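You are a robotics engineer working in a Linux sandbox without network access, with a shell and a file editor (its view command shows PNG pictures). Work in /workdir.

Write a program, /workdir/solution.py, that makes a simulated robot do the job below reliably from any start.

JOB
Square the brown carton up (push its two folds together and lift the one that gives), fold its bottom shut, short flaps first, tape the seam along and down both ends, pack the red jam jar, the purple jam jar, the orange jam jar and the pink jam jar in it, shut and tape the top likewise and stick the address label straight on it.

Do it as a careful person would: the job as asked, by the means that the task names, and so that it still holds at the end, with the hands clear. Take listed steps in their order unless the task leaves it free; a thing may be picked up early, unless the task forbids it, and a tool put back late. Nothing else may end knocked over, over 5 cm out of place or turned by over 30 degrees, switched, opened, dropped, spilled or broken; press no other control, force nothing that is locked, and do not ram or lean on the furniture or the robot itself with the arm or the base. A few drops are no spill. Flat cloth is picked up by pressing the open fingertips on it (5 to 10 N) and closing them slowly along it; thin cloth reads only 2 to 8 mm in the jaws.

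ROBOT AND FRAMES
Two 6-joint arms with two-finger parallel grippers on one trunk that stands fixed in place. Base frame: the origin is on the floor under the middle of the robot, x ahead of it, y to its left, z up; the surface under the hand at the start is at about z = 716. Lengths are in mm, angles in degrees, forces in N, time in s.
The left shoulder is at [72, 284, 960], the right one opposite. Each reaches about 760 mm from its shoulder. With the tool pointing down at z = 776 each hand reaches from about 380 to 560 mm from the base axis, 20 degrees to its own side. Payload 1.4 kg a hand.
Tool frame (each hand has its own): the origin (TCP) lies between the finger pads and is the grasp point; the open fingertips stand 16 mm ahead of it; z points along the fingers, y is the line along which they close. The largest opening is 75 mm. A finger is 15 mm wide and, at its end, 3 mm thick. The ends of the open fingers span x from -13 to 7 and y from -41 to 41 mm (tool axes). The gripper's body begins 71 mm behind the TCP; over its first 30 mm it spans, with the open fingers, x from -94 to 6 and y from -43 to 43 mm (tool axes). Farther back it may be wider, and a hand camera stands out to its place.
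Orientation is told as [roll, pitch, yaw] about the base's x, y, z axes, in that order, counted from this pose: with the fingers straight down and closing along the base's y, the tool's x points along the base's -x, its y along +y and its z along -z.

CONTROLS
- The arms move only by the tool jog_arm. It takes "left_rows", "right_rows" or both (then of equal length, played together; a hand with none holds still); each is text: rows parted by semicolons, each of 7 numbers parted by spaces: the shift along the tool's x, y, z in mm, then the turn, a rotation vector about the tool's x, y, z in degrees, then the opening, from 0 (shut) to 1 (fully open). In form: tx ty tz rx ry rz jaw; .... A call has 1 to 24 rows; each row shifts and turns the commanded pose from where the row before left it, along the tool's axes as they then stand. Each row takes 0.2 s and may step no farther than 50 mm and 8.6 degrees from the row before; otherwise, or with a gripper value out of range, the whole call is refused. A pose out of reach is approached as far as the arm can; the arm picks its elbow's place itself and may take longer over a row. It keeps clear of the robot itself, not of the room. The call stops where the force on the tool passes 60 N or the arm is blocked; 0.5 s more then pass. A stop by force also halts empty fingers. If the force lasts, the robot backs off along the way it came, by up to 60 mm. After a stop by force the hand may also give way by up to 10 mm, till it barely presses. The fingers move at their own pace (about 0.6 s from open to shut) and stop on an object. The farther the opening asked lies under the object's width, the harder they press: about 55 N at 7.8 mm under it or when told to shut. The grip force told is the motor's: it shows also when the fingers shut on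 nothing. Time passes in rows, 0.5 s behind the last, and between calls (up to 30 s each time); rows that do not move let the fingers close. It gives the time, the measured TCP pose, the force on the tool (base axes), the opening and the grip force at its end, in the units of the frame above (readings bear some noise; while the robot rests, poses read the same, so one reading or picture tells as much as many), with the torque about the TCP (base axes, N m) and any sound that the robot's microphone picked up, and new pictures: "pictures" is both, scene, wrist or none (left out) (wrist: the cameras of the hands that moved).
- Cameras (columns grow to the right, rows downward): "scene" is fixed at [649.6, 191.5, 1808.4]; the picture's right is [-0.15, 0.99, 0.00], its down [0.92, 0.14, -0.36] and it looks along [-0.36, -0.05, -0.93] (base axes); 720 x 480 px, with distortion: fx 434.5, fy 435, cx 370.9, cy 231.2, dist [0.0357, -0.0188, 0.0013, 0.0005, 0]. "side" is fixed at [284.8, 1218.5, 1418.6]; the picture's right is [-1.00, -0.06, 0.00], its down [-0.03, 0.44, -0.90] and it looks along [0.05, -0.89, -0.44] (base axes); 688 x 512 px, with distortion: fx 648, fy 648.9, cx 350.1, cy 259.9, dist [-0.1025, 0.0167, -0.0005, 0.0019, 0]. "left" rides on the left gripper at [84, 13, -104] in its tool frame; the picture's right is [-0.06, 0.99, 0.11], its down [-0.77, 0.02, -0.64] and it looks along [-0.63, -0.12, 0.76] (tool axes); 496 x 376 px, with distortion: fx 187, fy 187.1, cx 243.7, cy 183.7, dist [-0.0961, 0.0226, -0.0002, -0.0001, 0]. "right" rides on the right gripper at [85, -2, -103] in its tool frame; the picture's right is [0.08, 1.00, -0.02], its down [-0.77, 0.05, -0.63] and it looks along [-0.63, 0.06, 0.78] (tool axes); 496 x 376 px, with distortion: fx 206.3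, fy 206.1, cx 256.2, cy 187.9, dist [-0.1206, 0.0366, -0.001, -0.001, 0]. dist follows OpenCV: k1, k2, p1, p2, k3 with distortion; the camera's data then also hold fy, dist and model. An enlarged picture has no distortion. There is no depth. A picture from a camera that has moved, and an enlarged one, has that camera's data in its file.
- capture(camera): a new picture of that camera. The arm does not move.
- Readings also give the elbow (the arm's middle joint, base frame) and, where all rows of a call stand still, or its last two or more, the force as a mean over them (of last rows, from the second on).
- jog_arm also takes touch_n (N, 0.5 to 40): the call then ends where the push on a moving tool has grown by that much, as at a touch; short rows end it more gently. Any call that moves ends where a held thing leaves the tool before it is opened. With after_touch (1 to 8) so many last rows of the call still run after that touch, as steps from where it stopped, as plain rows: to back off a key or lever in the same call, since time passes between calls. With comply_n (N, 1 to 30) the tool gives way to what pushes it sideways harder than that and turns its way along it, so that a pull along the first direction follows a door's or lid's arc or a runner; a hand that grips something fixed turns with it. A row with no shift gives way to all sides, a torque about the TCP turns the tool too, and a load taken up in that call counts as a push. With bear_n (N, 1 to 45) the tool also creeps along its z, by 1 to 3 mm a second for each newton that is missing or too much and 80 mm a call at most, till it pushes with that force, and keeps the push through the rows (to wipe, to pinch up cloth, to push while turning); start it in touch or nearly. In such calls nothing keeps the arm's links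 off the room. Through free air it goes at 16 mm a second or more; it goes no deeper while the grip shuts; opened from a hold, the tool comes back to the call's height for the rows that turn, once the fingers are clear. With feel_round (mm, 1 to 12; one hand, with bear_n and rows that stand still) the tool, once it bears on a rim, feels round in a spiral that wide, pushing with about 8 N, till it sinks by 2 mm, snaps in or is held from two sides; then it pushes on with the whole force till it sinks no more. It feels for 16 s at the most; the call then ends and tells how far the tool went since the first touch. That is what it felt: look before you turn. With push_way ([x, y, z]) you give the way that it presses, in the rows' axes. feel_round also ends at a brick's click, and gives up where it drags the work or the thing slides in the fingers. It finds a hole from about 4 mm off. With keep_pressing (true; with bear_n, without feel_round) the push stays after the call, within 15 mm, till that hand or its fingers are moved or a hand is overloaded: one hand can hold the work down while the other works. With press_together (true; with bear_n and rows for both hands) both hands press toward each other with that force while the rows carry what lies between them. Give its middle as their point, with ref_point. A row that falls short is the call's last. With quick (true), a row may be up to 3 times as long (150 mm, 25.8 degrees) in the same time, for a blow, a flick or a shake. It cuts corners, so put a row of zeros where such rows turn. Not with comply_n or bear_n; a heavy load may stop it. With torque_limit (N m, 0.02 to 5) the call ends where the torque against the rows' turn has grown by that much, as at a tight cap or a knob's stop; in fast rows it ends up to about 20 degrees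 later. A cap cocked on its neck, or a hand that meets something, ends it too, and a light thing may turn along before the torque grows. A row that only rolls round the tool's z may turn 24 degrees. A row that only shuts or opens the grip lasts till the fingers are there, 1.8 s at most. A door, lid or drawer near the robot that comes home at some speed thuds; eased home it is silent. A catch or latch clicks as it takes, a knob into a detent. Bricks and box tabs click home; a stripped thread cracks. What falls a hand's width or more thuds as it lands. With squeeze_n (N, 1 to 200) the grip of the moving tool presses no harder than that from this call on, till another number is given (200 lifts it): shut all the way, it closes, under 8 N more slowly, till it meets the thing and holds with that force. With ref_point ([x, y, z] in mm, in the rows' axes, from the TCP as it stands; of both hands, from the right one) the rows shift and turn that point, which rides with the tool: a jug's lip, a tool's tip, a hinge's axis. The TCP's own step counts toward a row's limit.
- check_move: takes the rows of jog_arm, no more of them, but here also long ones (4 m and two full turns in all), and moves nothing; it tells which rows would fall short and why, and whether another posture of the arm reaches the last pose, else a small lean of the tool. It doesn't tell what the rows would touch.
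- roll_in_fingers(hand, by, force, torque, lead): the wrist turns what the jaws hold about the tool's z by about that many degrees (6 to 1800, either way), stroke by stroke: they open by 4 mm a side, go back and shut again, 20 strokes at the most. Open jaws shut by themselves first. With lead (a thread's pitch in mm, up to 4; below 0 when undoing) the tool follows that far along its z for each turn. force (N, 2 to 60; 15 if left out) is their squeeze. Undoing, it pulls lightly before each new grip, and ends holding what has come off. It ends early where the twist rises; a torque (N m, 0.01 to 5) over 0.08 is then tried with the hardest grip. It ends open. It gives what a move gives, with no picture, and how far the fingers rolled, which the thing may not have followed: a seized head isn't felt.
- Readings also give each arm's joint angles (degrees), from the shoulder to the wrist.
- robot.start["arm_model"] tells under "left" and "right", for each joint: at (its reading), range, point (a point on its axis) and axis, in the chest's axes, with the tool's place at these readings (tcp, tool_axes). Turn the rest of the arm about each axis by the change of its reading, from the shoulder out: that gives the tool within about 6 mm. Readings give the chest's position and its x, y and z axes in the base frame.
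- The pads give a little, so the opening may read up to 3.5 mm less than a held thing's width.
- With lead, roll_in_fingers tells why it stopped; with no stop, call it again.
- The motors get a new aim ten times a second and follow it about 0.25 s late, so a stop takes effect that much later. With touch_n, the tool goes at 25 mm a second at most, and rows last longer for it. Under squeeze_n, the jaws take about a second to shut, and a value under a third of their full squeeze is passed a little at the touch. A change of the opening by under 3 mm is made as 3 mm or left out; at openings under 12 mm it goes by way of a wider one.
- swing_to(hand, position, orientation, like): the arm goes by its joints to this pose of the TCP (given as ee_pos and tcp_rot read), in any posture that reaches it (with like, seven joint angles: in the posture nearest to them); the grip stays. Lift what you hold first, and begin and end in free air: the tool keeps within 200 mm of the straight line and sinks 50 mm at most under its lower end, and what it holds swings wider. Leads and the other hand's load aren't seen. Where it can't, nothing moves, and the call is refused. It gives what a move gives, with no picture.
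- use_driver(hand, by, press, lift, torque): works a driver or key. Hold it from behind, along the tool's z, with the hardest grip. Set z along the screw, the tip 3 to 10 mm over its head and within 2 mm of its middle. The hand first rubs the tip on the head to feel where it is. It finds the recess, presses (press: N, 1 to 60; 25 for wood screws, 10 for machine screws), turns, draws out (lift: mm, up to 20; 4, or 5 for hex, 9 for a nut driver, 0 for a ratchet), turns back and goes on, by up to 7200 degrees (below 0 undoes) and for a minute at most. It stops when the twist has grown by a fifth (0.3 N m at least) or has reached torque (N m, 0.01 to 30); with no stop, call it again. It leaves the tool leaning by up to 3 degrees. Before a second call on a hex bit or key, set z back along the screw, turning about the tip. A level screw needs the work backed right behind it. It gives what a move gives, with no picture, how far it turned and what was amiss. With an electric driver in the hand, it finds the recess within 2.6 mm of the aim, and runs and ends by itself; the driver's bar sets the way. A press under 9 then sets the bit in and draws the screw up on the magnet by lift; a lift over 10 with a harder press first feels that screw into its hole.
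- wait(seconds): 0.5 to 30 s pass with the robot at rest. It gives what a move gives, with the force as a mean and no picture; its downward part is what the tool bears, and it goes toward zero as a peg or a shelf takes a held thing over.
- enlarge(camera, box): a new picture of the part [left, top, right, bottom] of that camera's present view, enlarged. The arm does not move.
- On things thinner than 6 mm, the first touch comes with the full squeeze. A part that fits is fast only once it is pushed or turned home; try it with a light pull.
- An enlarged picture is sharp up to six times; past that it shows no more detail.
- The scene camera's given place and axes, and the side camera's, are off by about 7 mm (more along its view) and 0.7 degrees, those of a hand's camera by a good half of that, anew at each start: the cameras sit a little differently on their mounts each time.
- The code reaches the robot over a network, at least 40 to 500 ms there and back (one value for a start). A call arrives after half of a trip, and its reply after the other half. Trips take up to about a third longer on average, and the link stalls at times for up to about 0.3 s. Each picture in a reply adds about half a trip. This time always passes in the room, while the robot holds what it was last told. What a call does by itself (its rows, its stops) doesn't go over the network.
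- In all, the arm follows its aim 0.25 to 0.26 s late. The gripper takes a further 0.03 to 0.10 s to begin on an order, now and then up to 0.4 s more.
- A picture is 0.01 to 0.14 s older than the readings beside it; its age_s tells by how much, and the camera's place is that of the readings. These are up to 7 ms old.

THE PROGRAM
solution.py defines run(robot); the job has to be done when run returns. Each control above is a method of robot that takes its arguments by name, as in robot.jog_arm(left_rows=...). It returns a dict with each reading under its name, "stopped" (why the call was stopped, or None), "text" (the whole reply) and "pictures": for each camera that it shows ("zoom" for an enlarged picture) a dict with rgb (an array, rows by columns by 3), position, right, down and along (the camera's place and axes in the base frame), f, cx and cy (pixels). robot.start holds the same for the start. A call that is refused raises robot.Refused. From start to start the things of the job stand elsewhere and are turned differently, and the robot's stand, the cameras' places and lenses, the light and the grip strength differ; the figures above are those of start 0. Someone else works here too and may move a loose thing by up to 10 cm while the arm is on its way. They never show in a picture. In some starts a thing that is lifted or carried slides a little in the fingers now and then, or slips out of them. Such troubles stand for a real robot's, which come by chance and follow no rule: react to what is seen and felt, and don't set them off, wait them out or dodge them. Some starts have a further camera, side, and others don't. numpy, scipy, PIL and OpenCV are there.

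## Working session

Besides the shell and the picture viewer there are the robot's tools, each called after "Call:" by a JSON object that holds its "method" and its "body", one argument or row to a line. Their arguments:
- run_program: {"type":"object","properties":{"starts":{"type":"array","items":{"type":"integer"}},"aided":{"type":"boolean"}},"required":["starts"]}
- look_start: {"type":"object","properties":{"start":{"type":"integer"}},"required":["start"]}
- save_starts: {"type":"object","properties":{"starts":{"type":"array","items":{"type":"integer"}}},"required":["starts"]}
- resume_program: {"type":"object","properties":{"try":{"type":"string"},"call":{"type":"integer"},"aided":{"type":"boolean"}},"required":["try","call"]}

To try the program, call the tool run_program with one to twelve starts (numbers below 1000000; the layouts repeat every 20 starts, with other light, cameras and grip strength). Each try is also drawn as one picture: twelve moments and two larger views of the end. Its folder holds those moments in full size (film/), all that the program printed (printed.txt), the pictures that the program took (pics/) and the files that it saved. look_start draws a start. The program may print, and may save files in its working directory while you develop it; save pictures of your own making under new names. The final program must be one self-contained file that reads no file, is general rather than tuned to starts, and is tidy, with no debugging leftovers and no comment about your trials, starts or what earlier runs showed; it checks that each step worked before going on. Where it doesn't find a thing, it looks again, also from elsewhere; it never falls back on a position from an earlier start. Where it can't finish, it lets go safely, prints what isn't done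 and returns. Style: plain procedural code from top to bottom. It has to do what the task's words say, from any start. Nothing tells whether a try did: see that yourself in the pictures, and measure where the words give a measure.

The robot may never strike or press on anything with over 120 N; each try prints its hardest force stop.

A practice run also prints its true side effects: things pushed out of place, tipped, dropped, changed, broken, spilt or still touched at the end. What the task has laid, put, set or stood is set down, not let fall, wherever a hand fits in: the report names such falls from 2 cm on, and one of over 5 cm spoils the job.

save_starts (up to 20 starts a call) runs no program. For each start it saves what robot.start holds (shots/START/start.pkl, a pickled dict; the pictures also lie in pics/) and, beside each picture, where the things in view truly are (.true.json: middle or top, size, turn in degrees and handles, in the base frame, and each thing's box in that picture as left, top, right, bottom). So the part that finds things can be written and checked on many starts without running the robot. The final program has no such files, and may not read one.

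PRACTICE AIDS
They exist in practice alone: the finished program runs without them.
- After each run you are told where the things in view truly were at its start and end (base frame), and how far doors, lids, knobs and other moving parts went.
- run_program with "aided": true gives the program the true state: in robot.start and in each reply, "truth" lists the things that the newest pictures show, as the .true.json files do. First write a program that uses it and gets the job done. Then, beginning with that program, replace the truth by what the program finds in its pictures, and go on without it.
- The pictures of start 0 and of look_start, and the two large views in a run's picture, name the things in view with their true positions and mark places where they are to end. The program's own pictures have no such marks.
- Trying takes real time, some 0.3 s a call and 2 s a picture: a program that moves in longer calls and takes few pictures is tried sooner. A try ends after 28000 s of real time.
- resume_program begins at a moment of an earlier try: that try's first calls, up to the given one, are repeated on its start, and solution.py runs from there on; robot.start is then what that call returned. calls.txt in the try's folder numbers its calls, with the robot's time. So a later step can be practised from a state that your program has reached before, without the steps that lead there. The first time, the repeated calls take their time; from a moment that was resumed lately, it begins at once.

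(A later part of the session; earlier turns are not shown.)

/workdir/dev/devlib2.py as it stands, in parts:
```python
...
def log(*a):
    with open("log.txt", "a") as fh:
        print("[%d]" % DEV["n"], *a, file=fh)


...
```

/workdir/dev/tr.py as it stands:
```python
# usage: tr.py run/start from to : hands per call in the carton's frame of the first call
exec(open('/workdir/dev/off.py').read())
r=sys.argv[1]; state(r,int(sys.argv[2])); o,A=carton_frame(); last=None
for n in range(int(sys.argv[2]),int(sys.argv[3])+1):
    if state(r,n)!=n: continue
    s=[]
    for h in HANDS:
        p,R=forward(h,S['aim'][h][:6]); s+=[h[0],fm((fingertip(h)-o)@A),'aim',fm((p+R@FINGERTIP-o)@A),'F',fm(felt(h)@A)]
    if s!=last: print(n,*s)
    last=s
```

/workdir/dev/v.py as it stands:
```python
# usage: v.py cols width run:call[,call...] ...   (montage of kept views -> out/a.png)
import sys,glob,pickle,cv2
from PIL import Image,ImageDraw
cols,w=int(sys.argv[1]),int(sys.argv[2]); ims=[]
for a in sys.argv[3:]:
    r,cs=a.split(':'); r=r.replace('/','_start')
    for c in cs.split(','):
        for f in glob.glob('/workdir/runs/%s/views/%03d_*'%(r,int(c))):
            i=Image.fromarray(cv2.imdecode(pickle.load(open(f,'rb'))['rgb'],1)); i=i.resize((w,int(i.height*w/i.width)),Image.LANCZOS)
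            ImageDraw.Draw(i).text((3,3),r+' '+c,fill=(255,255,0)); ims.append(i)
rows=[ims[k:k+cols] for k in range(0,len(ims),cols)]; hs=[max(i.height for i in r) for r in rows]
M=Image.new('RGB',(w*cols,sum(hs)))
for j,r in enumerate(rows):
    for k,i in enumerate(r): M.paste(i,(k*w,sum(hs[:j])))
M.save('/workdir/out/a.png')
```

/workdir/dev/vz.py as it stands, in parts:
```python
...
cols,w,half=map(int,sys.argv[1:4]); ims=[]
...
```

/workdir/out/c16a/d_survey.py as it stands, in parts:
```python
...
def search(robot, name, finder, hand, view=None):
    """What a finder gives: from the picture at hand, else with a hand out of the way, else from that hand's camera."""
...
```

```bash
cd /workdir && for s in 63 66 80 70; do echo "== $s"; sed -n '/===== 13/,$p' runs/092_start$s/log.txt | grep -v "see \|renew\|lag " | sed 's/  */ /g' | cut -c1-190 | head -24; done
```

```text
== 63
[620] ===== 13 stick the label on 1993
[628] label (368.8,364.8,-12.8) 0.93 1.00
[628] label grasp (40,1) take 62: 20 lay (-1,34) 20
[634] label (368.8,364.8,-12.8) 0.93 1.00
[638] @ under (369,368,802) y-0 t0 [801.0, 802.0] L(348,357,68) F(1,1,-2) g75 R(122,-630,307) F(-0,-0,1) g0
[640] @ lifted (370,367,809) y-0 t0 [801.0, 817.0] L(329,361,82) F(2,1,-3) g22 R(122,-630,307) F(-0,-0,1) g0
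[641] >> stopped in row 1 (left hand): the force on the tool passed its limit at 60 N (the readings are from after the stop); the commanded pose is now the measured one
[641] TROUBLE stopped in row 1 (left hand): the force on the tool passed its limit at 60 N (the readings are from after the stop); the commanded pose is now the measured one stick_label:2177
[644] ~lean r 12
[659] label (392.4,449.1,73.5) 0.64 0.32
[659] TROUBLE the label was not found stick_label:2169 see_label:2130 search:1049
[660] ~lean l 29
[662] ~lean r 11
[676] label (367.1,436.7,87.0) 0.62 0.32
[676] TROUBLE the label was not found stick_label:2169 see_label:2130 search:1049
[677] ~lean l 29
[679] ~lean r 12
[695] label (359.8,455.3,90.5) 0.64 0.30
[695] TROUBLE the label was not found stick_label:2169 see_label:2130 search:1049
[696] ~lean l 28
[698] ~lean r 11
== 66
[602] ===== 13 stick the label on 1652
[611] label (502.5,515.9,-16.2) 0.92 1.00
[611] label grasp (30,1) take 20: 20 lay (-1,42) 18
[614] label (502.5,515.9,-16.3) 0.86 0.98
[618] @ under (500,518,799) y0 t0 [799.0, 800.0] L(473,513,97) F(1,0,-1) g74 R(120,-628,311) F(-0,0,1) g0
[620] @ lifted (500,518,799) y0 t0 [799.0, 800.0] L(461,517,77) F(-0,-0,0) g23 R(120,-628,311) F(-0,0,1) g0
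[622] @ shut (501,518,806) y0 t0 [799.0, 812.0] L(463,516,85) F(2,1,-2) g0 R(120,-628,311) F(-0,0,1) g0
[625] @ up (507,516,889) y0 t56 [844.0, 935.0] L(486,508,200) F(-2,-0,1) g0 R(120,-628,311) F(-0,0,1) g0
[631] @ over (25,6,88) y0 t53 [869.0, 957.0] L(406,-13,223) F(-0,-0,-0) g0 R(120,-628,311) F(-0,0,1) g0
[633] @ laid (7,4,17) y0 t2 [824.0, 859.0] L(439,6,116) F(0,-0,-0) g0 R(120,-628,311) F(-0,0,1) g0
[638] @ back (-1,4,7) y0 t0 [824.0, 840.0] L(448,32,195) F(0,1,1) g11 R(388,-39,105) F(0,1,-7) g0
[651] @ done (1,18,59) y-0 t0 [824.0, 840.0] L(129,629,308) F(-0,-0,0) g11 R(123,-630,312) F(-0,0,1) g0
[652] label (416.4,-22.0,31.0) 0.78 0.61
[655] label (416.4,-22.0,31.0) 0.79 0.61
[657] label (415.6,-22.1,31.4) 0.66 0.55
[659] label (444.9,-29.2,-57.9) 0.56 0.80
[659] TROUBLE the label is not straight on the carton stick_label:2204 check_label:2161
[660] ~lean l 31
[662] ~lean r 11
[677] TROUBLE the label was not found stick_label:2169 see_label:2130 search:1049
[678] ~lean l 29
[680] ~lean r 13
[695] TROUBLE the label was not found stick_label:2169 see_label:2130 search:1049
[696] ~lean l 30
== 80
[585] ===== 13 stick the label on 1731
[593] label (304.4,419.0,2.0) 0.93 1.00
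[593] label grasp (20,1) take 68: 12 lay (-1,42) 20
[596] label (304.4,419.0,2.1) 0.56 1.00
[600] @ under (305,418,791) y-0 t0 [790.0, 792.0] L(289,410,65) F(5,2,-10) g73 R(123,-630,319) F(0,0,1) g0
[602] @ lifted (307,418,800) y-0 t0 [791.0, 809.0] L(272,409,81) F(-1,-0,2) g22 R(123,-630,319) F(0,0,1) g0
[603] >> stopped in row 1 (left hand): the force on the tool passed its limit at 60 N (the readings are from after the stop); the commanded pose is now the measured one
[603] TROUBLE stopped in row 1 (left hand): the force on the tool passed its limit at 60 N (the readings are from after the stop); the commanded pose is now the measured one stick_label:2177
[606] ~lean r 11
[616] label (305.4,419.4,1.7) 0.97 1.00
[616] label grasp (20,1) take 68: 14 lay (-1,42) 20
[619] label (305.3,419.4,1.7) 0.57 1.00
[623] @ under (306,419,791) y0 t0 [791.0, 791.0] L(289,409,64) F(4,2,-9) g74 R(123,-627,319) F(0,-0,0) g19
[625] @ lifted (309,419,797) y-1 t0 [791.0, 802.0] L(270,409,79) F(-1,-1,3) g23 R(123,-627,319) F(0,-0,0) g19
[627] @ shut (319,419,808) y-1 t0 [791.0, 826.0] L(283,411,92) F(8,4,-18) g0 R(123,-627,319) F(0,-0,0) g19
[630] @ up (301,420,884) y0 t73 [829.0, 938.0] L(295,411,204) F(-0,-0,1) g0 R(123,-627,319) F(0,-0,0) g19
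[636] @ over (25,1,87) y-0 t53 [863.0, 951.0] L(381,32,224) F(-0,0,-0) g0 R(123,-627,319) F(0,-0,0) g19
[638] @ laid (5,2,10) y-0 t3 [815.0, 845.0] L(409,56,118) F(-0,0,-0) g0 R(123,-627,319) F(0,-0,0) g19
[643] @ back (-0,2,-4) y-0 t2 [815.0, 817.0] L(422,82,198) F(1,1,1) g11 R(369,5,103) F(-0,0,-6) g0
[657] @ done (1,20,47) y0 t0 [815.0, 816.0] L(133,632,319) F(-0,0,0) g11 R(123,-628,320) F(-0,-0,-0) g0
[658] label (387.3,28.5,39.9) 0.94 1.00
[658] ===== ALL DONE 1935
== 70
[583] ===== 13 stick the label on 1662
[592] label (369.5,558.7,39.6) 0.93 0.98
[592] label grasp (30,1) take 32: 20 lay (-1,42) 20
[595] label (369.5,558.7,39.6) 0.76 1.00
[599] @ under (370,560,796) y-1 t0 [795.0, 796.0] L(357,536,88) F(1,1,-0) g75 R(118,-629,318) F(-0,0,1) g0
[601] @ lifted (370,560,796) y-1 t0 [796.0, 797.0] L(347,526,79) F(0,0,-0) g23 R(118,-629,318) F(-0,0,1) g0
[603] @ shut (372,562,805) y-1 t0 [796.0, 815.0] L(348,528,87) F(2,2,-3) g0 R(118,-629,318) F(-0,0,1) g0
[606] @ up (376,563,890) y-1 t55 [845.0, 936.0] L(366,541,203) F(-1,-1,1) g0 R(118,-629,318) F(-0,0,1) g0
[609] TROUBLE no free way for the arm stick_label:2183 approach:1186 <lambda>:2183 see_standing:1436 see_carton:1288 swing:481
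[610] ~lean r 11
[626] label (368.1,555.3,38.9) 0.93 1.00
[626] label grasp (40,1) take 26: 17 lay (-1,34) 20
[629] label (368.2,555.3,38.9) 0.85 1.00
[633] @ under (369,557,796) y0 t0 [795.0, 796.0] L(354,529,92) F(-0,0,-0) g74 R(117,-630,318) F(0,0,1) g19
[635] @ lifted (369,557,796) y0 t0 [795.0, 796.0] L(345,521,78) F(-2,-2,0) g22 R(117,-630,318) F(0,0,1) g19
[637] @ shut (370,557,804) y0 t0 [796.0, 812.0] L(344,523,85) F(1,0,-2) g0 R(117,-630,318) F(0,0,1) g19
[640] @ up (374,558,889) y-1 t55 [843.0, 934.0] L(364,536,203) F(-0,-1,0) g0 R(117,-630,318) F(0,0,1) g19
[647] @ over (30,-1,85) y-1 t46 [870.0, 950.0] L(383,101,222) F(1,-1,-0) g0 R(117,-630,318) F(0,0,1) g19
[649] @ laid (6,-1,8) y-1 t1 [820.0, 846.0] L(413,122,115) F(1,-0,-0) g0 R(117,-630,318) F(0,0,1) g19
[654] @ back (1,1,-2) y-2 t0 [820.0, 826.0] L(418,154,189) F(0,2,1) g11 R(368,68,104) F(-0,1,-6) g0
[669] @ done (0,23,50) y-2 t0 [820.0, 826.0] L(126,627,311) F(-0,-0,0) g11 R(118,-631,319) F(-0,0,1) g0
[670] label (391.1,89.9,35.2) 0.92 0.95
[670] ===== ALL DONE 1927
```

```bash
cd /workdir && cat dev/vz.py; sed -n 220,260p dev/devlib2.py; ls runs/092_start63/views | tail -32 | tr '\n' ' '; echo; ls runs/092_start66/views | awk -F_ '$1>625 && $1<662' | tr '\n' ' '; python3 dev/v.py 3 520 092/63:638,640 092/80:602,627 092/66:638,652
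```

```text
# usage: vz.py cols width half run:call[,call...] ...   (crops of kept views round the carton -> out/a.png)
exec(open('/workdir/dev/off.py').read())
from PIL import ImageDraw
cols,w,half=map(int,sys.argv[1:4]); ims=[]
for a in sys.argv[4:]:
    r,cs=a.split(':')
    for c in cs.split(','):
        state(r,int(c))
        for f in glob.glob('/workdir/runs/%s/views/%03d_*'%(r.replace('/','_start'),int(c))):
            v=pickle.load(open(f,'rb')); i=Image.fromarray(cv2.imdecode(v['rgb'],1)); v['rgb']=np.array(i); develop(v)
            m=carton_frame()[0]+40*UP; u=project(v,np.array([m,m+half*Y,m+half*X])); u=u[0] if isinstance(u,tuple) else u; h=max(norm(u[1:,:2]-u[0,:2])); x,y=u[0][:2]
            i=i.crop((int(x-h),int(y-h),int(x+h),int(y+h))).resize((w,w),Image.LANCZOS)
            ImageDraw.Draw(i).text((3,3),r+' '+c,fill=(255,255,0)); ims.append(i)
rows=[ims[k:k+cols] for k in range(0,len(ims),cols)]
M=Image.new('RGB',(w*cols,w*len(rows)))
for j,r in enumerate(rows):
    for k,i in enumerate(r): M.paste(i,(k*w,j*w))
M.save('/workdir/out/a.png')
    if DEV.get("peek", True) and "truth" in robot.start:
        look(robot, "right")
        p, R = pose("right")
        for k, t in enumerate(t for t in DEV["truth"] if t["name"] == "jam jar"):
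            if norm(t["centre"] - p) < 50: o += ["in hand #%d" % k, fm((t["centre"] - p) @ R)]
            if frame and norm(t["centre"] - frame[0]) < 110: o += [fm((t["centre"] - frame[0]) @ frame[1]) + "t%.0f z%.0f" % (t["tilt"], t["foot_top_z"][0] - S["table"])]
    log("@", tag, *o, "g%.1f" % opening("right"), "F", fm(felt("right")))


def peek_label(robot, tag, frame=None):
    o = []
    if DEV.get("peek", True) and "truth" in robot.start:
        look(robot, "scene", fingertip("left") if frame is None else frame[0], 160)
        if not truth("address label"): look(robot, "left")
        t = truth("address label")
        if t: o = [fm(t["centre"] if frame is None else (t["centre"] - frame[0]) @ frame[1]), "y%.0f t%.0f" % (wrap(t["yaw"] + 90 - (S["label"][2] if frame is None else S["carton"][YAW]), 180), t["tilt"]), t["foot_top_z"]]
    log("@", tag, *o, hands())


def where(e):
    import traceback
    return " ".join("%s:%d" % (f.name, f.lineno) for f in traceback.extract_tb(e.__traceback__)[1:])


def tell_fold(robot, frame, pair, angle, force, lag):
    o = []
    if DEV.get("peek", True) and "truth" in robot.start:
        DEV["truths"] = [look(robot, "scene", frame[0], 220)["truth"]]
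        c = best_true(S["carton"])
        if c is not None:
            C, m = about(2, c[YAW]), carton_slabs(np.nan_to_num(c))[0][:4].mean(axis=0)
            o = [fm(c[TOP]), "at", fm((m - frame[0]) @ frame[1]), "ytrs", fm((c[YAW] - atan(*frame[1][1::-1, 0]), c[4] - 90, c[5], c[6] - 90))] + [one[0][0] + fm((fingertip(one[0], one[5]) - m) @ C) for one in pair]
    log("  fold %d F%.1f lag %.0f" % (angle, force, lag), *o, *["F" + fm(felt(one[0], one[5]) @ frame[1]) for one in pair])
626_scene.pkl 627_scene.pkl 628_scene.pkl 630_scene.pkl 633_scene.pkl 634_scene.pkl 638_scene.pkl 640_scene.pkl 648_scene.pkl 649_left.pkl 650_right.pkl 652_scene.pkl 653_scene.pkl 655_scene.pkl 657_left.pkl 659_left.pkl 665_scene.pkl 666_left.pkl 667_right.pkl 669_scene.pkl 670_scene.pkl 672_scene.pkl 674_left.pkl 676_left.pkl 684_scene.pkl 685_left.pkl 686_right.pkl 688_scene.pkl 689_scene.pkl 691_scene.pkl 693_left.pkl 695_left.pkl 
627_scene.pkl 629_scene.pkl 631_scene.pkl 633_scene.pkl 638_scene.pkl 649_scene.pkl 650_scene.pkl 651_scene.pkl 652_scene.pkl 654_scene.pkl 655_scene.pkl 657_left.pkl 659_left.pkl 
```

View /workdir/out/a.png

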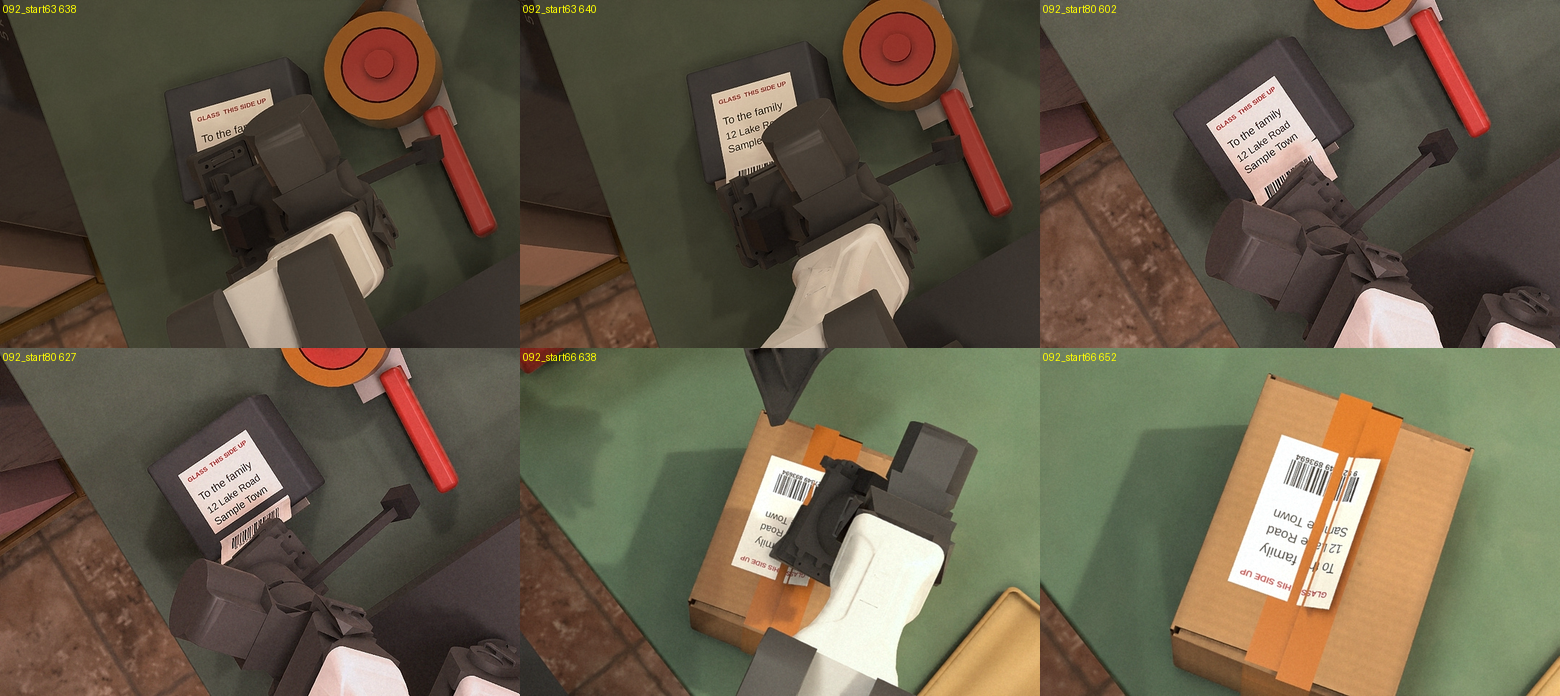

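```bash
cd /workdir && python3 dev/vz.py 3 520 130 092/66:651,657,659 && python3 - <<'E'
from PIL import Image
import glob
print(sorted(glob.glob('/workdir/runs/092_start66/film/*')))
E
grep -h "@ done\|@ back" runs/09[012]_start*/log.txt | sed 's/ L(.*//' | paste - - | cut -c1-140
```

```text
['/workdir/runs/092_start66/film/00_0s.png', '/workdir/runs/092_start66/film/01_76s.png', '/workdir/runs/092_start66/film/02_164s.png', '/workdir/runs/092_start66/film/03_356s.png', '/workdir/runs/092_start66/film/04_599s.png', '/workdir/runs/092_start66/film/05_791s.png', '/workdir/runs/092_start66/film/06_925s.png', '/workdir/runs/092_start66/film/07_1022s.png', '/workdir/runs/092_start66/film/08_1132s.png', '/workdir/runs/092_start66/film/09_1182s.png', '/workdir/runs/092_start66/film/10_1207s.png', '/workdir/runs/092_start66/film/11_1223s.png']
[742] @ back (2,4,0) y0 t1 [818.0, 824.0]	[755] @ done (-1,19,50) y-0 t0 [818.0, 823.0]
[778] @ back (3,2,-5) y0 t0 [826.0, 831.0]	[790] @ done (-4,19,46) y1 t0 [826.0, 831.0]
[613] @ back (4,-2,-4) y-2 t0 [828.0, 830.0]	[625] @ done (-5,24,47) y-1 t0 [828.0, 829.0]
[647] @ back (1,5,-3) y0 t4 [810.0, 814.0]	[660] @ done (-0,17,47) y0 t0 [810.0, 811.0]
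[593] @ back (10,5,4) y-4 t2 [825.0, 831.0]	[605] @ done (-10,17,55) y-3 t2 [825.0, 829.0]
[589] @ back (5,-0,-2) y-0 t0 [823.0, 825.0]	[602] @ done (-5,23,49) y0 t0 [823.0, 824.0]
[605] @ back (2,-3,-1) y-1 t0 [810.0, 813.0]	[618] @ done (-2,25,50) y-1 t0 [810.0, 811.0]
[1328] @ back (8,-2,-2) y0 t0 [823.0, 824.0]	[1341] @ done (8,19,50) y0 t0 [823.0, 824.0]
[638] @ back (-1,4,7) y0 t0 [824.0, 840.0]	[651] @ done (1,18,59) y-0 t0 [824.0, 840.0]
[622] @ back (5,0,-2) y-1 t0 [826.0, 827.0]	[635] @ done (-5,22,50) y-1 t0 [826.0, 827.0]
[654] @ back (1,1,-2) y-2 t0 [820.0, 826.0]	[669] @ done (0,23,50) y-2 t0 [820.0, 826.0]
[619] @ back (8,1,-1) y-3 t0 [828.0, 830.0]	[632] @ done (-8,21,51) y-2 t0 [828.0, 829.0]
[665] @ back (7,2,-2) y-2 t0 [812.0, 813.0]	[677] @ done (-7,21,51) y-2 t0 [812.0, 813.0]
[659] @ back (1,-3,-4) y-2 t0 [812.0, 815.0]	[672] @ done (-2,25,49) y-1 t0 [812.0, 815.0]
[635] @ back (-2,5,-3) y-1 t0 [824.0, 824.0]	[648] @ done (1,17,49) y0 t0 [824.0, 824.0]
[641] @ back (7,2,-4) y1 t0 [813.0, 814.0]	[654] @ done (7,24,48) y1 t0 [813.0, 814.0]
[643] @ back (-0,2,-4) y-0 t2 [815.0, 817.0]	[657] @ done (1,20,47) y0 t0 [815.0, 816.0]
```

View /workdir/out/a.png

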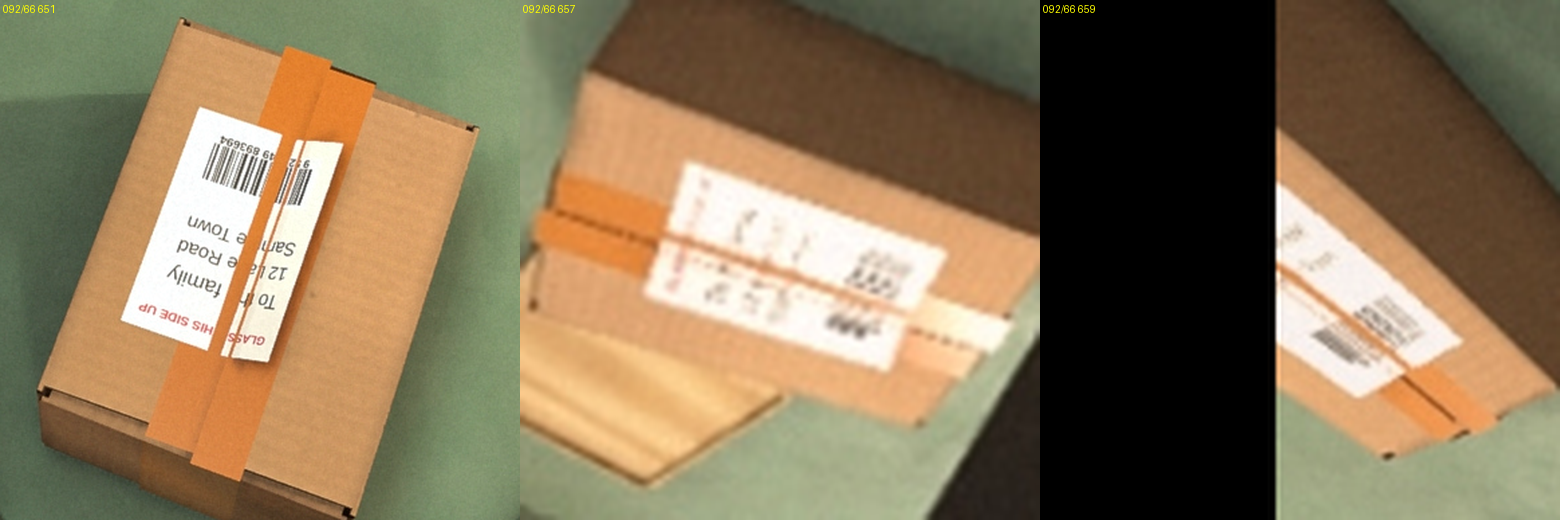

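```bash
cd /workdir && for s in 61 63 66 68 70 71 72 73 77 78 80; do echo -n "$s: "; grep -h "\] seam\|@ held" runs/092_start$s/log.txt | sed 's/.*seam /s/; s/.*)(\(.*\)) L.*/(\1)/' | tr '\n' ' '; echo; done; sed -n '/===== 11/,/===== 12/p' runs/092_start66/log.txt | grep "@ press\|@ half\|@ wall\|@ cut" | cut -c1-200; python3 - <<'E'
import pickle,glob
for s in (66,70):
  o=[]
  for f in sorted(glob.glob('/workdir/runs/092_start%d/views/*'%s)):
    v=pickle.load(open(f,'rb'))
    if v['n']>490:
        T={t['name']:t for t in v['truth']}
        a=tuple(T.get('brown carton %s top flap'%k,{}).get('now') for k in ('front','back'))
        if None not in a and (not o or o[-1][1]!=a): o.append((v['n'],a))
  print(s,o)
E
```

```text
61: s-2 3 (90,90,88,90) s-1 1 (90,90,88,90) s3 2 (90,90,90,90) s6 3 s-3 3 (90,90,90,90) s3 2 (90,90,90,90) 
63: s-3 2 (90,90,88,90) s1 2 (90,90,88,90) 
66: s0 1 (90,90,89,90) s-2 2 (90,90,88,90) 
68: s2 -1 (90,90,89,90) s0 -2 (90,90,88,90) 
70: s-1 3 (90,90,88,90) s-2 4 (90,90,88,90) 
71: s-1 1 (90,90,88,90) s-1 1 (90,90,88,90) 
72: s1 1 (90,90,89,90) s0 1 (90,90,89,90) 
73: s0 2 (90,90,89,90) s-2 2 (90,90,88,90) 
77: s1 1 (90,90,88,90) s0 3 (90,90,88,90) 
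78: s7 0 s-2 0 (90,90,89,90) s5 -1 (87,90,90,90) 
80: s-1 3 (90,90,88,90) s0 5 (90,90,88,90) 
[555] @ press gun (-148,2,151) y-7 t89 carton (-9,2,-1) y0 in hand (5,8,7) roller (-115,3,7) F (4,-2,-1) R (18,12,51) g22.0 ['snap', 'rip']
[558] @ half gun (-52,2,213) y1 t91 carton (-9,2,-3) y0 in hand (3,3,6) roller (-43,1,62) F (1,-1,-8) R (18,12,49) g22.0 ['rip', 'rip']
[565] @ wall gun (210,-4,157) y-2 t90 carton (1,2,-4) y0 in hand (3,-5,8) roller (116,0,43) F (-5,-2,-1) R (5,-49,51) g22.0 ['rip']
[568] @ cut gun (170,0,141) y-3 t89 carton (-2,3,-4) y1 in hand (4,-5,7) roller (112,6,3) F (-5,-1,-0) R (4,-48,50) g22.0 ['rip', 'snap', 'rip', 'snap']
66 [(492, (1.4, 1.4)), (507, (18.6, 1.4)), (512, (66.6, 1.4)), (516, (90.3, 1.4)), (523, (90.3, 21.9)), (525, (90.3, 40.3)), (527, (90.3, 59.7)), (529, (90.3, 90.3)), (536, (88.2, 90.3)), (565, (88.3, 90.2)), (578, (88.4, 90.1)), (657, (88.3, 90.1))]
70 [(496, (62.8, -9.4)), (500, (90.3, -9.4)), (507, (90.3, 21.7)), (509, (90.3, 38.4)), (511, (90.3, 58.6)), (513, (90.3, 90.3)), (520, (88.0, 90.3)), (541, (88.2, 90.3)), (548, (88.5, 90.2)), (561, (88.5, 90.1))]
```

```bash
cd /workdir && python3 dev/vz.py 2 760 115 092/66:652 092/70:670
```

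```text
(no output)
```

View /workdir/out/a.png

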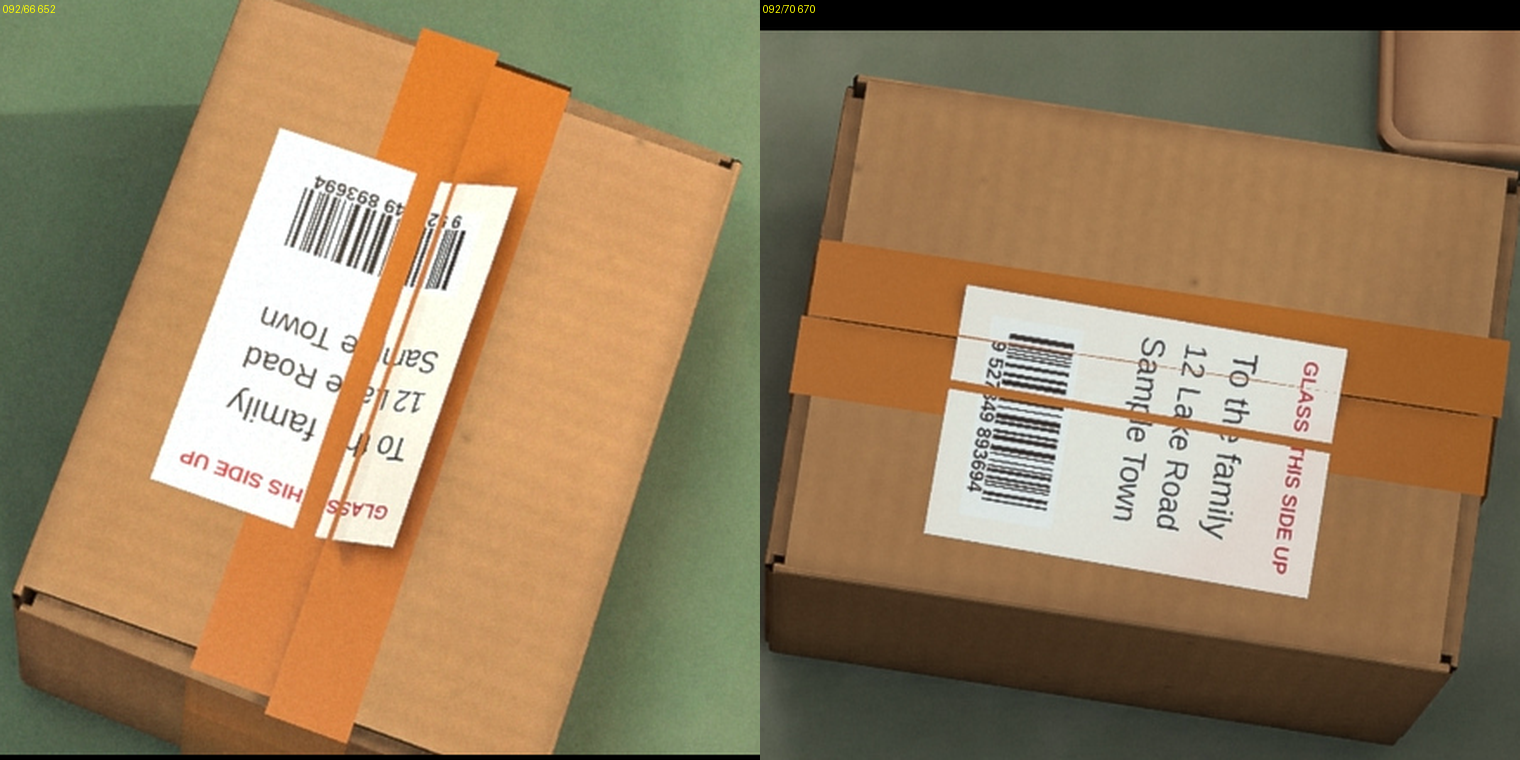

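```bash
cd /workdir && grep -B3 TROUBLE runs/092_start70/log.txt runs/092_start72/log.txt -h | cut -c1-210; dev/f 092 73 1 12 8; echo; dev/f 092 61 1 40 0 | grep -v "lag\|renew\|gun (.*) 0\.[0-9]"
```

```text
[603] @ shut (372,562,805) y-1 t0 [796.0, 815.0] L(348,528,87) F(2,2,-3) g0 R(118,-629,318) F(-0,0,1) g0
[606] @ up (376,563,890) y-1 t55 [845.0, 936.0] L(366,541,203) F(-1,-1,1) g0 R(118,-629,318) F(-0,0,1) g0
[609] see 1 (359,133,773) y38 t90 r0 sk91 (90,90,90,90)(90,90,90,90) (0.77,0.10) sd4.0 ERR (0,3,2) y1 t-0 r-0 sk0 (0,0,nan,nan)(-0,0,1,0)
[609] TROUBLE no free way for the arm stick_label:2183 approach:1186 <lambda>:2183 see_standing:1436 see_carton:1288 swing:481
--
[382] see 2 (394,24,762) y29 t91 r0 sk91 (90,90,90,90)(0,-1,2,1) (0.97) sd1.4 ERR (0,-1,0) y-0 t1 r0 sk0 (nan,nan,nan,nan)(-1,-1,0,-1)
[382]    ~lean r 10
[385] see 2 (394,24,762) y29 t91 r0 sk91 (90,90,90,90)(0,-2,2,1) (0.92) sd4.0 ERR (-0,-1,0) y-0 t1 r-0 sk0 (nan,0,-0,nan)(-1,-1,0,-0)
[385] TROUBLE no free way for the arm <lambda>:2277 pack_jar:2075 approach:1186 locate:2073 see_standing:1436 see_carton:1288 swing:481
[477] see 2 (355,84,764) y43 t91 r0 sk91 (0,87,3,90) (0.96)
[484] @ bent (354,86,762) y43 sk91 (1,96,19,96) L(400,39,93) F(-1,0,-4) g75 R(353,-82,166) F(-4,-2,2) g38
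[490] fold 66 F6.8 lag 4 (1,100,60,99) at (1,1,-1) r(-1,-34,78) l(4,11,41) F(1,3,-7) F(0,0,-3)
[494] @ out (354,86,762) y43 sk91 (1,90,90,90) L(327,113,216) F(0,1,1) g0 R(425,6,103) F(0,2,-12) g0
[494] flat (1,2,0)
[496] see 2 (354,86,764) y43 sk91 (1,90,90,90) (0.98)
[501] fold 24 F7.4 lag 0 (19,90,90,90) at (1,0,-2) l(-2,61,99) r(-3,-25,54) F(0,-5,-2) F(0,7,-14)
[503] fold 42 F7.4 lag 11 (21,90,90,90) at (1,0,-2) l(-5,69,76) r(-3,-26,54) F(0,-9,-6) F(0,5,-14)
[505] fold 42 F8.8 lag 9 (21,90,90,90) at (1,0,-2) l(-5,69,74) r(-3,-26,54) F(0,-9,-6) F(0,6,-14)
[507] fold 42 F10.0 lag 8 (21,90,90,90) at (1,0,-2) l(-6,70,73) r(-3,-25,54) F(0,-10,-7) F(0,7,-14)
[509] fold 60 F10.0 lag -103 (9,90,90,90) at (1,0,-2) l(-8,79,49) r(-3,-26,54) F(-1,-11,-11) F(1,4,-14)
[509] TROUBLE the flap does not fold fold_flaps:1791 fold:1682
[517] see 3 (353,84,764) y44 sk91 (60,90,90,90) (0.71,0.64,0.71,0.64)
[520] see 3 (354,84,764) y43 sk91 (7,90,88,90) (0.74,0.73,0.81,0.80,0.84,0.63,0.77,0.72,0.77,0.62,0.74,0.72,0.73,0.63,0.76,0.74,0.75)
[523] see 3 (354,84,764) y43 sk91 (9,90,88,90) (0.85,0.61,0.67,0.67,0.68,0.73,0.80,0.79,0.82,0.76,0.81,0.81,0.84,0.75,0.82,0.83,0.85)
[526] see 3 (354,84,764) y43 sk91 (9,90,88,90) (0.84,0.72,0.80,0.80,0.83,0.60,0.72,0.68,0.72,0.59,0.71,0.69,0.72,0.61,0.74,0.73,0.74)
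[531] see 3 (353,84,764) y44 sk91 (9,90,88,90) (0.86)
[535] see 3 (354,85,764) y43 t89 r0 sk91 (9,90,88,90) (0.91)
[537] flat (4,1,2)
[539] see 2 (354,85,764) y43 sk91 (9,90,90,90) (0.98)

[583] >> heard: rip
[585] @ wall gun (212,0,150) y-1 t89 carton (0,-1,-1) y-1 in hand (3,-5,5) roller (116,1,39) F (-4,-1,0) R (4,-52,53)
[586] >> heard: rip, snap, rip
[587] >> heard: snap
[588] @ cut gun (171,4,137) y0 t88 carton (0,-1,-1) y0 in hand (4,-5,5) roller (113,4,3) F (-4,0,0) R (4,-52,53)
[598] @ laid gun (390,370,753) y-84 t0 g59.8 ['snap']
[599] see 1 (389,29,773) y25 t91 r0 sk88 (90,90,90,90) (0.96)
[602] see 1 (389,29,773) y25 t91 r0 sk88 (90,90,90,90) (0.98)
[610] @ taken gun (381,368,789) y-84 t1 in hand (0,-1,2)
[614] >> heard: rip
[615] @ press gun (-150,5,149) y1 t90 carton (-10,-7,1) y0 in hand (6,9,5) roller (-116,0,8) F (4,0,0) R (19,0,54)
[616] >> heard: rip
[617] >> heard: rip, rip, rip
[618] @ half gun (-55,5,212) y3 t91 carton (-10,-7,-2) y0 in hand (3,4,5) roller (-47,-3,62) F (1,1,-6) R (19,0,51)
[621] >> heard: rip, rip, rip, rip
[622] >> heard: rip
[625] @ wall gun (212,9,151) y-1 t89 carton (0,-7,-1) y0 in hand (3,-3,7) roller (116,3,39) F (-4,-1,0) R (5,-57,53)
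[629] >> heard: snap
[630] @ cut gun (170,13,140) y0 t89 carton (0,-7,-1) y0 in hand (4,-4,8) roller (114,4,4) F (-5,0,0) R (5,-57,53)
[640] @ laid gun (390,371,753) y-84 t0 g59.8 ['snap']
[641] see 1 (389,29,773) y25 t91 r0 sk88 (90,90,90,90) (0.96)
[644] see 1 (389,29,773) y25 t91 r0 sk88 (90,90,90,90) (0.98)
[652] @ taken gun (381,367,787) y-83 t1 in hand (0,-1,1)
[656] >> heard: rip
[657] @ press gun (-149,-6,148) y-3 t89 carton (-11,5,1) y0 in hand (6,8,5) roller (-116,1,7) F (4,0,0) R (19,12,54)
[658] >> heard: rip, rip
[659] >> heard: rip
[660] @ half gun (-54,-7,212) y1 t90 carton (-11,5,-2) y0 in hand (3,5,3) roller (-44,-1,62) F (0,-1,-7) R (19,12,51)
[663] >> heard: rip, rip, rip, rip
[664] >> heard: rip, rip
[665] >> heard: rip
[667] @ wall gun (211,-5,152) y-1 t89 carton (-1,5,-1) y0 in hand (4,-4,7) roller (116,1,40) F (-4,-1,0) R (4,-46,53)
[668] >> heard: rip, snap, rip
[669] >> heard: snap, rip
[670] >> heard: snap, rip, snap
[671] @ cut gun (170,0,140) y0 t88 carton (-1,5,-1) y0 in hand (4,-4,7) roller (114,4,4) F (-5,0,0) R (4,-46,53)
[681] @ laid gun (389,371,753) y-84 t0 g59.8 ['snap', 'rip', 'snap']
[682] see 1 (389,29,773) y25 t91 r0 sk88 (90,90,90,90) (0.96)
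[684] TROUBLE the tape did not run from end to end tape_seam:1934
```

```bash
cd /workdir && cat dev/snd.py; python3 dev/snd.py 092; python3 dev/snd.py 091; python3 dev/snd.py 090
```

```text
import glob,re,sys,collections
C=collections.defaultdict(list)
for f in sorted(sum((glob.glob('/workdir/runs/%s_start*/log.txt'%p) for p in sys.argv[1:]),[])):
    s=None
    for l in open(f):
        if '@ taken' in l: s=''; n=l.split()[0]
        if s is None: continue
        if 'heard:' in l: s+=''.join(w.strip()[0] for w in l.split('heard:')[1].split(','))
        for t in ('press','half','wall','cut'):
            if '@ '+t in l: s+='|'
        if 'TROUBLE' in l: s+='T'
        if '@ laid' in l or 'TROUBLE' in l:
            if '|' in s: C[re.sub(r'(\|r*s)[rs]*\|[rs]*$',r'\1|',s)].append(f.split('/')[3].replace('_start','/')[1:]+n)
            s=None
for s,v in sorted(C.items(),key=lambda x:-len(x[1])): print(len(v),s,max(len(p) for p in s.replace('|','').split('s')),*v[-3:])
11 r|rrrr|rrrrrrr|rs| 13 92/72[252] 92/73[567] 92/78[552]
8 r|rrr|rrrrrrr|rs| 12 92/73[237] 92/78[257] 92/80[534]
6 r|rrrr|rrrrrr|rs| 12 92/68[531] 92/70[240] 92/80[258]
3 r|rrrr|rrrrrrrr|rs| 14 92/61[239] 92/61[778] 92/74[236]
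2 |rrrr|rrrrrrr|rs| 12 92/63[251] 92/77[247]
1 r|rrrr|rrrrr|s| 10 92/61[610]
1 r|rrrr|rrrrr|rs| 11 92/61[819]
1 r|rrr|rrrrrrrr|rs| 13 92/61[859]
1 r|srrr|rrrrrrr|s| 10 92/61[1033]
1 r|rrr|rrrrrr|rs| 11 92/68[235]
1 r|srrrr|rrrrrrr|rs| 12 92/72[578]
1 r|srrrrr|rrrrrrr|rs| 13 92/77[551]
3 r|rrrr|rrrrrrr|rs| 13 91/46[228] 91/49[519] 91/54[245]
3 r|rrrr|rrrrrrrr|rs| 14 91/48[240] 91/49[234] 91/52[239]
3 || 0 91/58[266] 91/58[296] 91/58[327]
1 |rrrr|rrrrrr|rs| 11 91/41[245]
1 r|rrr|rrrrrrr|rs| 12 91/47[234]
1 r|rrr|rrrrrrrr|rs| 13 91/47[503]
1 r|rrr|rrrrrr|rs| 11 91/57[229]
1 r|srrrr|rrrrrrr|rs| 12 91/57[647]
1 r|srrrr|rrrrrrrr|rs| 13 91/57[691]
1 r|srrrr|rrrrsr|rs| 8 91/57[732]
1 r|srrrrr|rrrrrr|rs| 12 91/57[772]
1 r|r|s 2 91/58[236]
5 r|rrrr|rrrrrrr|rs| 13 90/54[240] 90/59[227] 90/60[739]
4 r|rrr|rrrrrrr|rs| 12 90/45[520] 90/55[281] 90/60[453]
2 r|rrrr|rrrrrrr|rrs| 14 90/42[657] 90/59[509]
2 |rT 2 90/57[266] 90/60[283]
2 r|srrT 3 90/57[770] 90/57[965]
1 r|rrr|rrrrrr|rs| 11 90/42[360]
1 r|rrrr|rrrrrrrr|rs| 14 90/43[373]
1 r|rrr|rrrrrrrr|rs| 13 90/44[222]
1 r|rrr|rrrrrrr|rrs| 13 90/55[557]
1 || 0 90/56[240]
1 |rrrrr|rrrrr|rs| 11 90/57[224]
1 |rrr|rrrrrrrr|rs| 12 90/57[339]
1 r|srrrrr|rrrrrr|rs| 12 90/57[636]
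1 r|srrrrr|rrrrr|rs| 11 90/57[681]
1 |rrr|rsr|rrs| 4 90/57[725]
1 r|srrrT 4 90/57[849]
1 r|srrrrr|rrrrrr|rrs| 13 90/57[919]
1 |rsrrrrr|rrrrsr|rs| 9 90/57[1051]
1 rr|rsrrrr|rrrrsr|rrs| 8 90/57[1100]
1 |rsrrsT 2 90/57[1149]
1 |rrrrr|rrrsr|rs| 8 90/60[240]
1 |rrrrr|rrrrrr|rs|T 12 90/60[362]
```

```bash
cd /workdir && awk -F'[][]' '$2>=578 && $2<=590' runs/092_start61/log.txt | sed 's/  */ /g' | cut -c1-170; python3 - <<'E'
import glob,re
# sounds per call between "wall" and "cut"
for f in sorted(glob.glob('/workdir/runs/09[12]_start*/log.txt')):
    out=[];on=False
    for l in open(f):
        n=int(l[1:l.index(']')])
        if '@ wall' in l: on=True;n0=n;d={};hand=re.search(r'in hand (\S+)',l); hand=hand.group(1) if hand else ''; lags=0
        elif on and 'heard:' in l: d[n-n0]=''.join(w.strip()[0] for w in l.split('heard:')[1].split(','))
        elif on and 'lag' in l: lags+=1
        elif on and '@ cut' in l: on=False; out.append(hand+'/'.join(d.get(k,'-') for k in range(1,lags+1))+'|'+'/'.join(d.get(k,'-') for k in range(lags+1,n-n0)))
    print(f.split('/')[3][2:].replace('_start','/'),*out)
E
python3 dev/vz.py 3 520 130 092/61:588,599,641
```

```text
[578] @ half gun (-55,-2,212) y2 t90 carton (-11,-1,-2) y-0 in hand (3,5,3) roller (-47,-1,62) F (1,-0,-7) R (18,7,51) g21.8 ['rip', 'rip', 'rip']
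[581] >> heard: rip, rip, rip, rip
[581] lag (-2,2,1)
[582] >> heard: rip, rip
[582] lag (-2,3,-2)
[583] >> heard: rip
[583] lag (10,-6,4)
[584] lag (10,-1,-0)
[585] @ wall gun (212,0,150) y-1 t89 carton (-0,-1,-1) y-1 in hand (3,-5,5) roller (116,1,39) F (-4,-1,-0) R (4,-52,53) g21.8 ['rip']
[586] >> heard: rip, snap, rip
[586] lag (1,-1,5)
[587] >> heard: snap
[588] @ cut gun (171,4,137) y-0 t88 carton (-0,-1,-1) y-0 in hand (4,-5,5) roller (113,4,3) F (-4,0,0) R (4,-52,53) g21.8 ['snap']
1/41 (7,-4,6)r|s
1/46 (1,-8,4)r/-|s
1/47 (4,-5,7)r/-|s (3,-6,8)r|srs
1/48 (-1,-8,8)r|s
1/49 (2,-6,8)r|s (1,-4,6)r|srs
1/51
1/52 (3,-4,8)r/-|s
1/53
1/54 (1,-6,6)r/-/-|s
1/57 (5,-8,9)r/-/-/-|-/s (7,-9,9)r|srs (6,-8,9)r|srs (6,-7,7)r|srs (4,-8,6)r|srs
1/58
1/60
2/61 (5,-5,7)r/-|s (4,-5,7)rsr|s (3,-5,5)rsr|s (3,-3,7)-/-/-|s (4,-4,7)rsr/sr|srs (2,-4,6)rsr/-/sr|srs (4,-5,6)rsr/sr|srs (4,-4,6)rsr|s (5,-5,7)rsr/sr|srs (3,-4,8)rsr/-/sr|srs (3,-4,8)rsr/sr|srs (4,-4,7)-/-|s (4,-4,7)rsr/-/sr|s (3,-4,7)rsr/-/sr|srs (4,-4,6)rsr/-|srsrs (4,-4,6)r|s
2/63 (5,-6,8)r|s (3,-6,7)r|srs
2/66 (2,-6,5)r/-|s (3,-5,8)r|srsrs
2/68 (4,-3,7)r|s (3,-3,7)r|srs
2/70 (-0,-5,4)r|s (2,-6,5)r|s
2/71 (-1,-5,4)r|s (0,-6,4)r|srs
2/72 (4,-5,7)r|s (5,-5,6)r|srs
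2/73 (3,-6,9)r|s (3,-6,9)r|srsrs
2/74 (4,-8,6)r|s
2/77 (7,-7,6)r/-/-/-|s (4,-5,6)r|srs
2/78 (1,-6,9)r|s (2,-6,10)r|srs
2/80 (1,-4,7)r|s (-1,-4,5)r|srs
```

View /workdir/out/a.png

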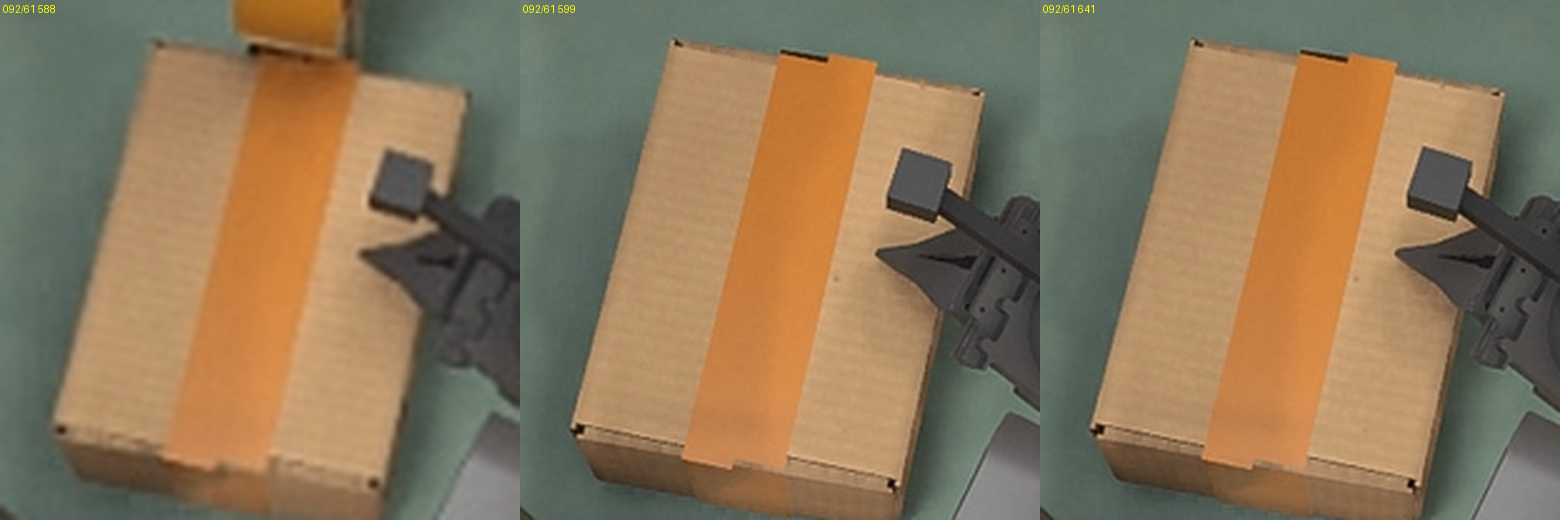

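```bash
cd /workdir && sed -n '586,588p' runs/092_start61/calls.txt | cut -c1-300; python3 dev/tr.py 092/61 583 588 | cut -c1-220; python3 dev/tr.py 092/68 549 556 | cut -c1-220; python3 - <<'E'
import pickle,glob
for s,ns in ((61,(585,588)),):
  for n in ns:
    for f in glob.glob('/workdir/runs/092_start%d/views/%d*'%(s,n)):
        v=pickle.load(open(f,'rb'))
        print([t for t in v['truth'] if 'gun' in t['name']])
E
```

```text
586 1015.5 s jog_arm
587 1017.7 s jog_arm
588 1017.8 s capture
583 l (259,-20,157) aim (232,-25,150) F (-4,-0,-2) r (6,-52,55) aim (-34,-68,-8) F (-0,0,-14)
584 l (258,-25,163) aim (232,-30,154) F (-4,-0,-2) r (6,-52,55) aim (-34,-68,-8) F (-0,0,-14)
586 l (254,-21,133) aim (221,-24,120) F (-5,0,-3) r (6,-52,55) aim (-34,-68,-8) F (-0,0,-14)
587 l (211,-19,164) aim (170,-21,155) F (-6,1,-2) r (6,-52,55) aim (-34,-68,-8) F (-0,0,-14)
549 l (255,-24,163) aim (224,-28,153) F (-5,-0,-2) r (5,-50,55) aim (-28,-66,-10) F (-1,-0,-14)
551 l (251,-20,140) aim (218,-21,120) F (-5,-0,-3) r (5,-50,55) aim (-28,-66,-10) F (-1,-0,-14)
552 l (208,-19,165) aim (168,-18,154) F (-6,1,-2) r (5,-50,55) aim (-28,-66,-10) F (-1,-0,-14)
554 l (248,-22,250) aim (247,-21,256) F (-0,1,-0) r (5,-50,55) aim (-28,-66,-10) F (-1,-0,-14)
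555 l (89,150,330) aim (89,149,329) F (-0,0,-1) r (5,-50,55) aim (-28,-66,-10) F (-1,-0,-14)
556 l (43,306,-5) aim (40,308,-4) F (-1,0,1) r (5,-50,55) aim (-28,-66,-10) F (-1,-0,-14)
[{'name': 'red tape gun', 'centre': [617.0, 50.0, 923.0], 'size': [307.0, 125.0, 58.0], 'yaw': -157.0, 'tilt': 89, 'foot_top_z': [791.0, 1055.0], 'handles': [[699.0, 86.0, 956.0]]}]
[{'name': 'red tape gun', 'centre': [577.0, 37.0, 910.0], 'size': [307.0, 125.0, 58.0], 'yaw': -156.0, 'tilt': 88, 'foot_top_z': [753.0, 1068.0], 'handles': [[645.0, 68.0, 970.0]]}]
```

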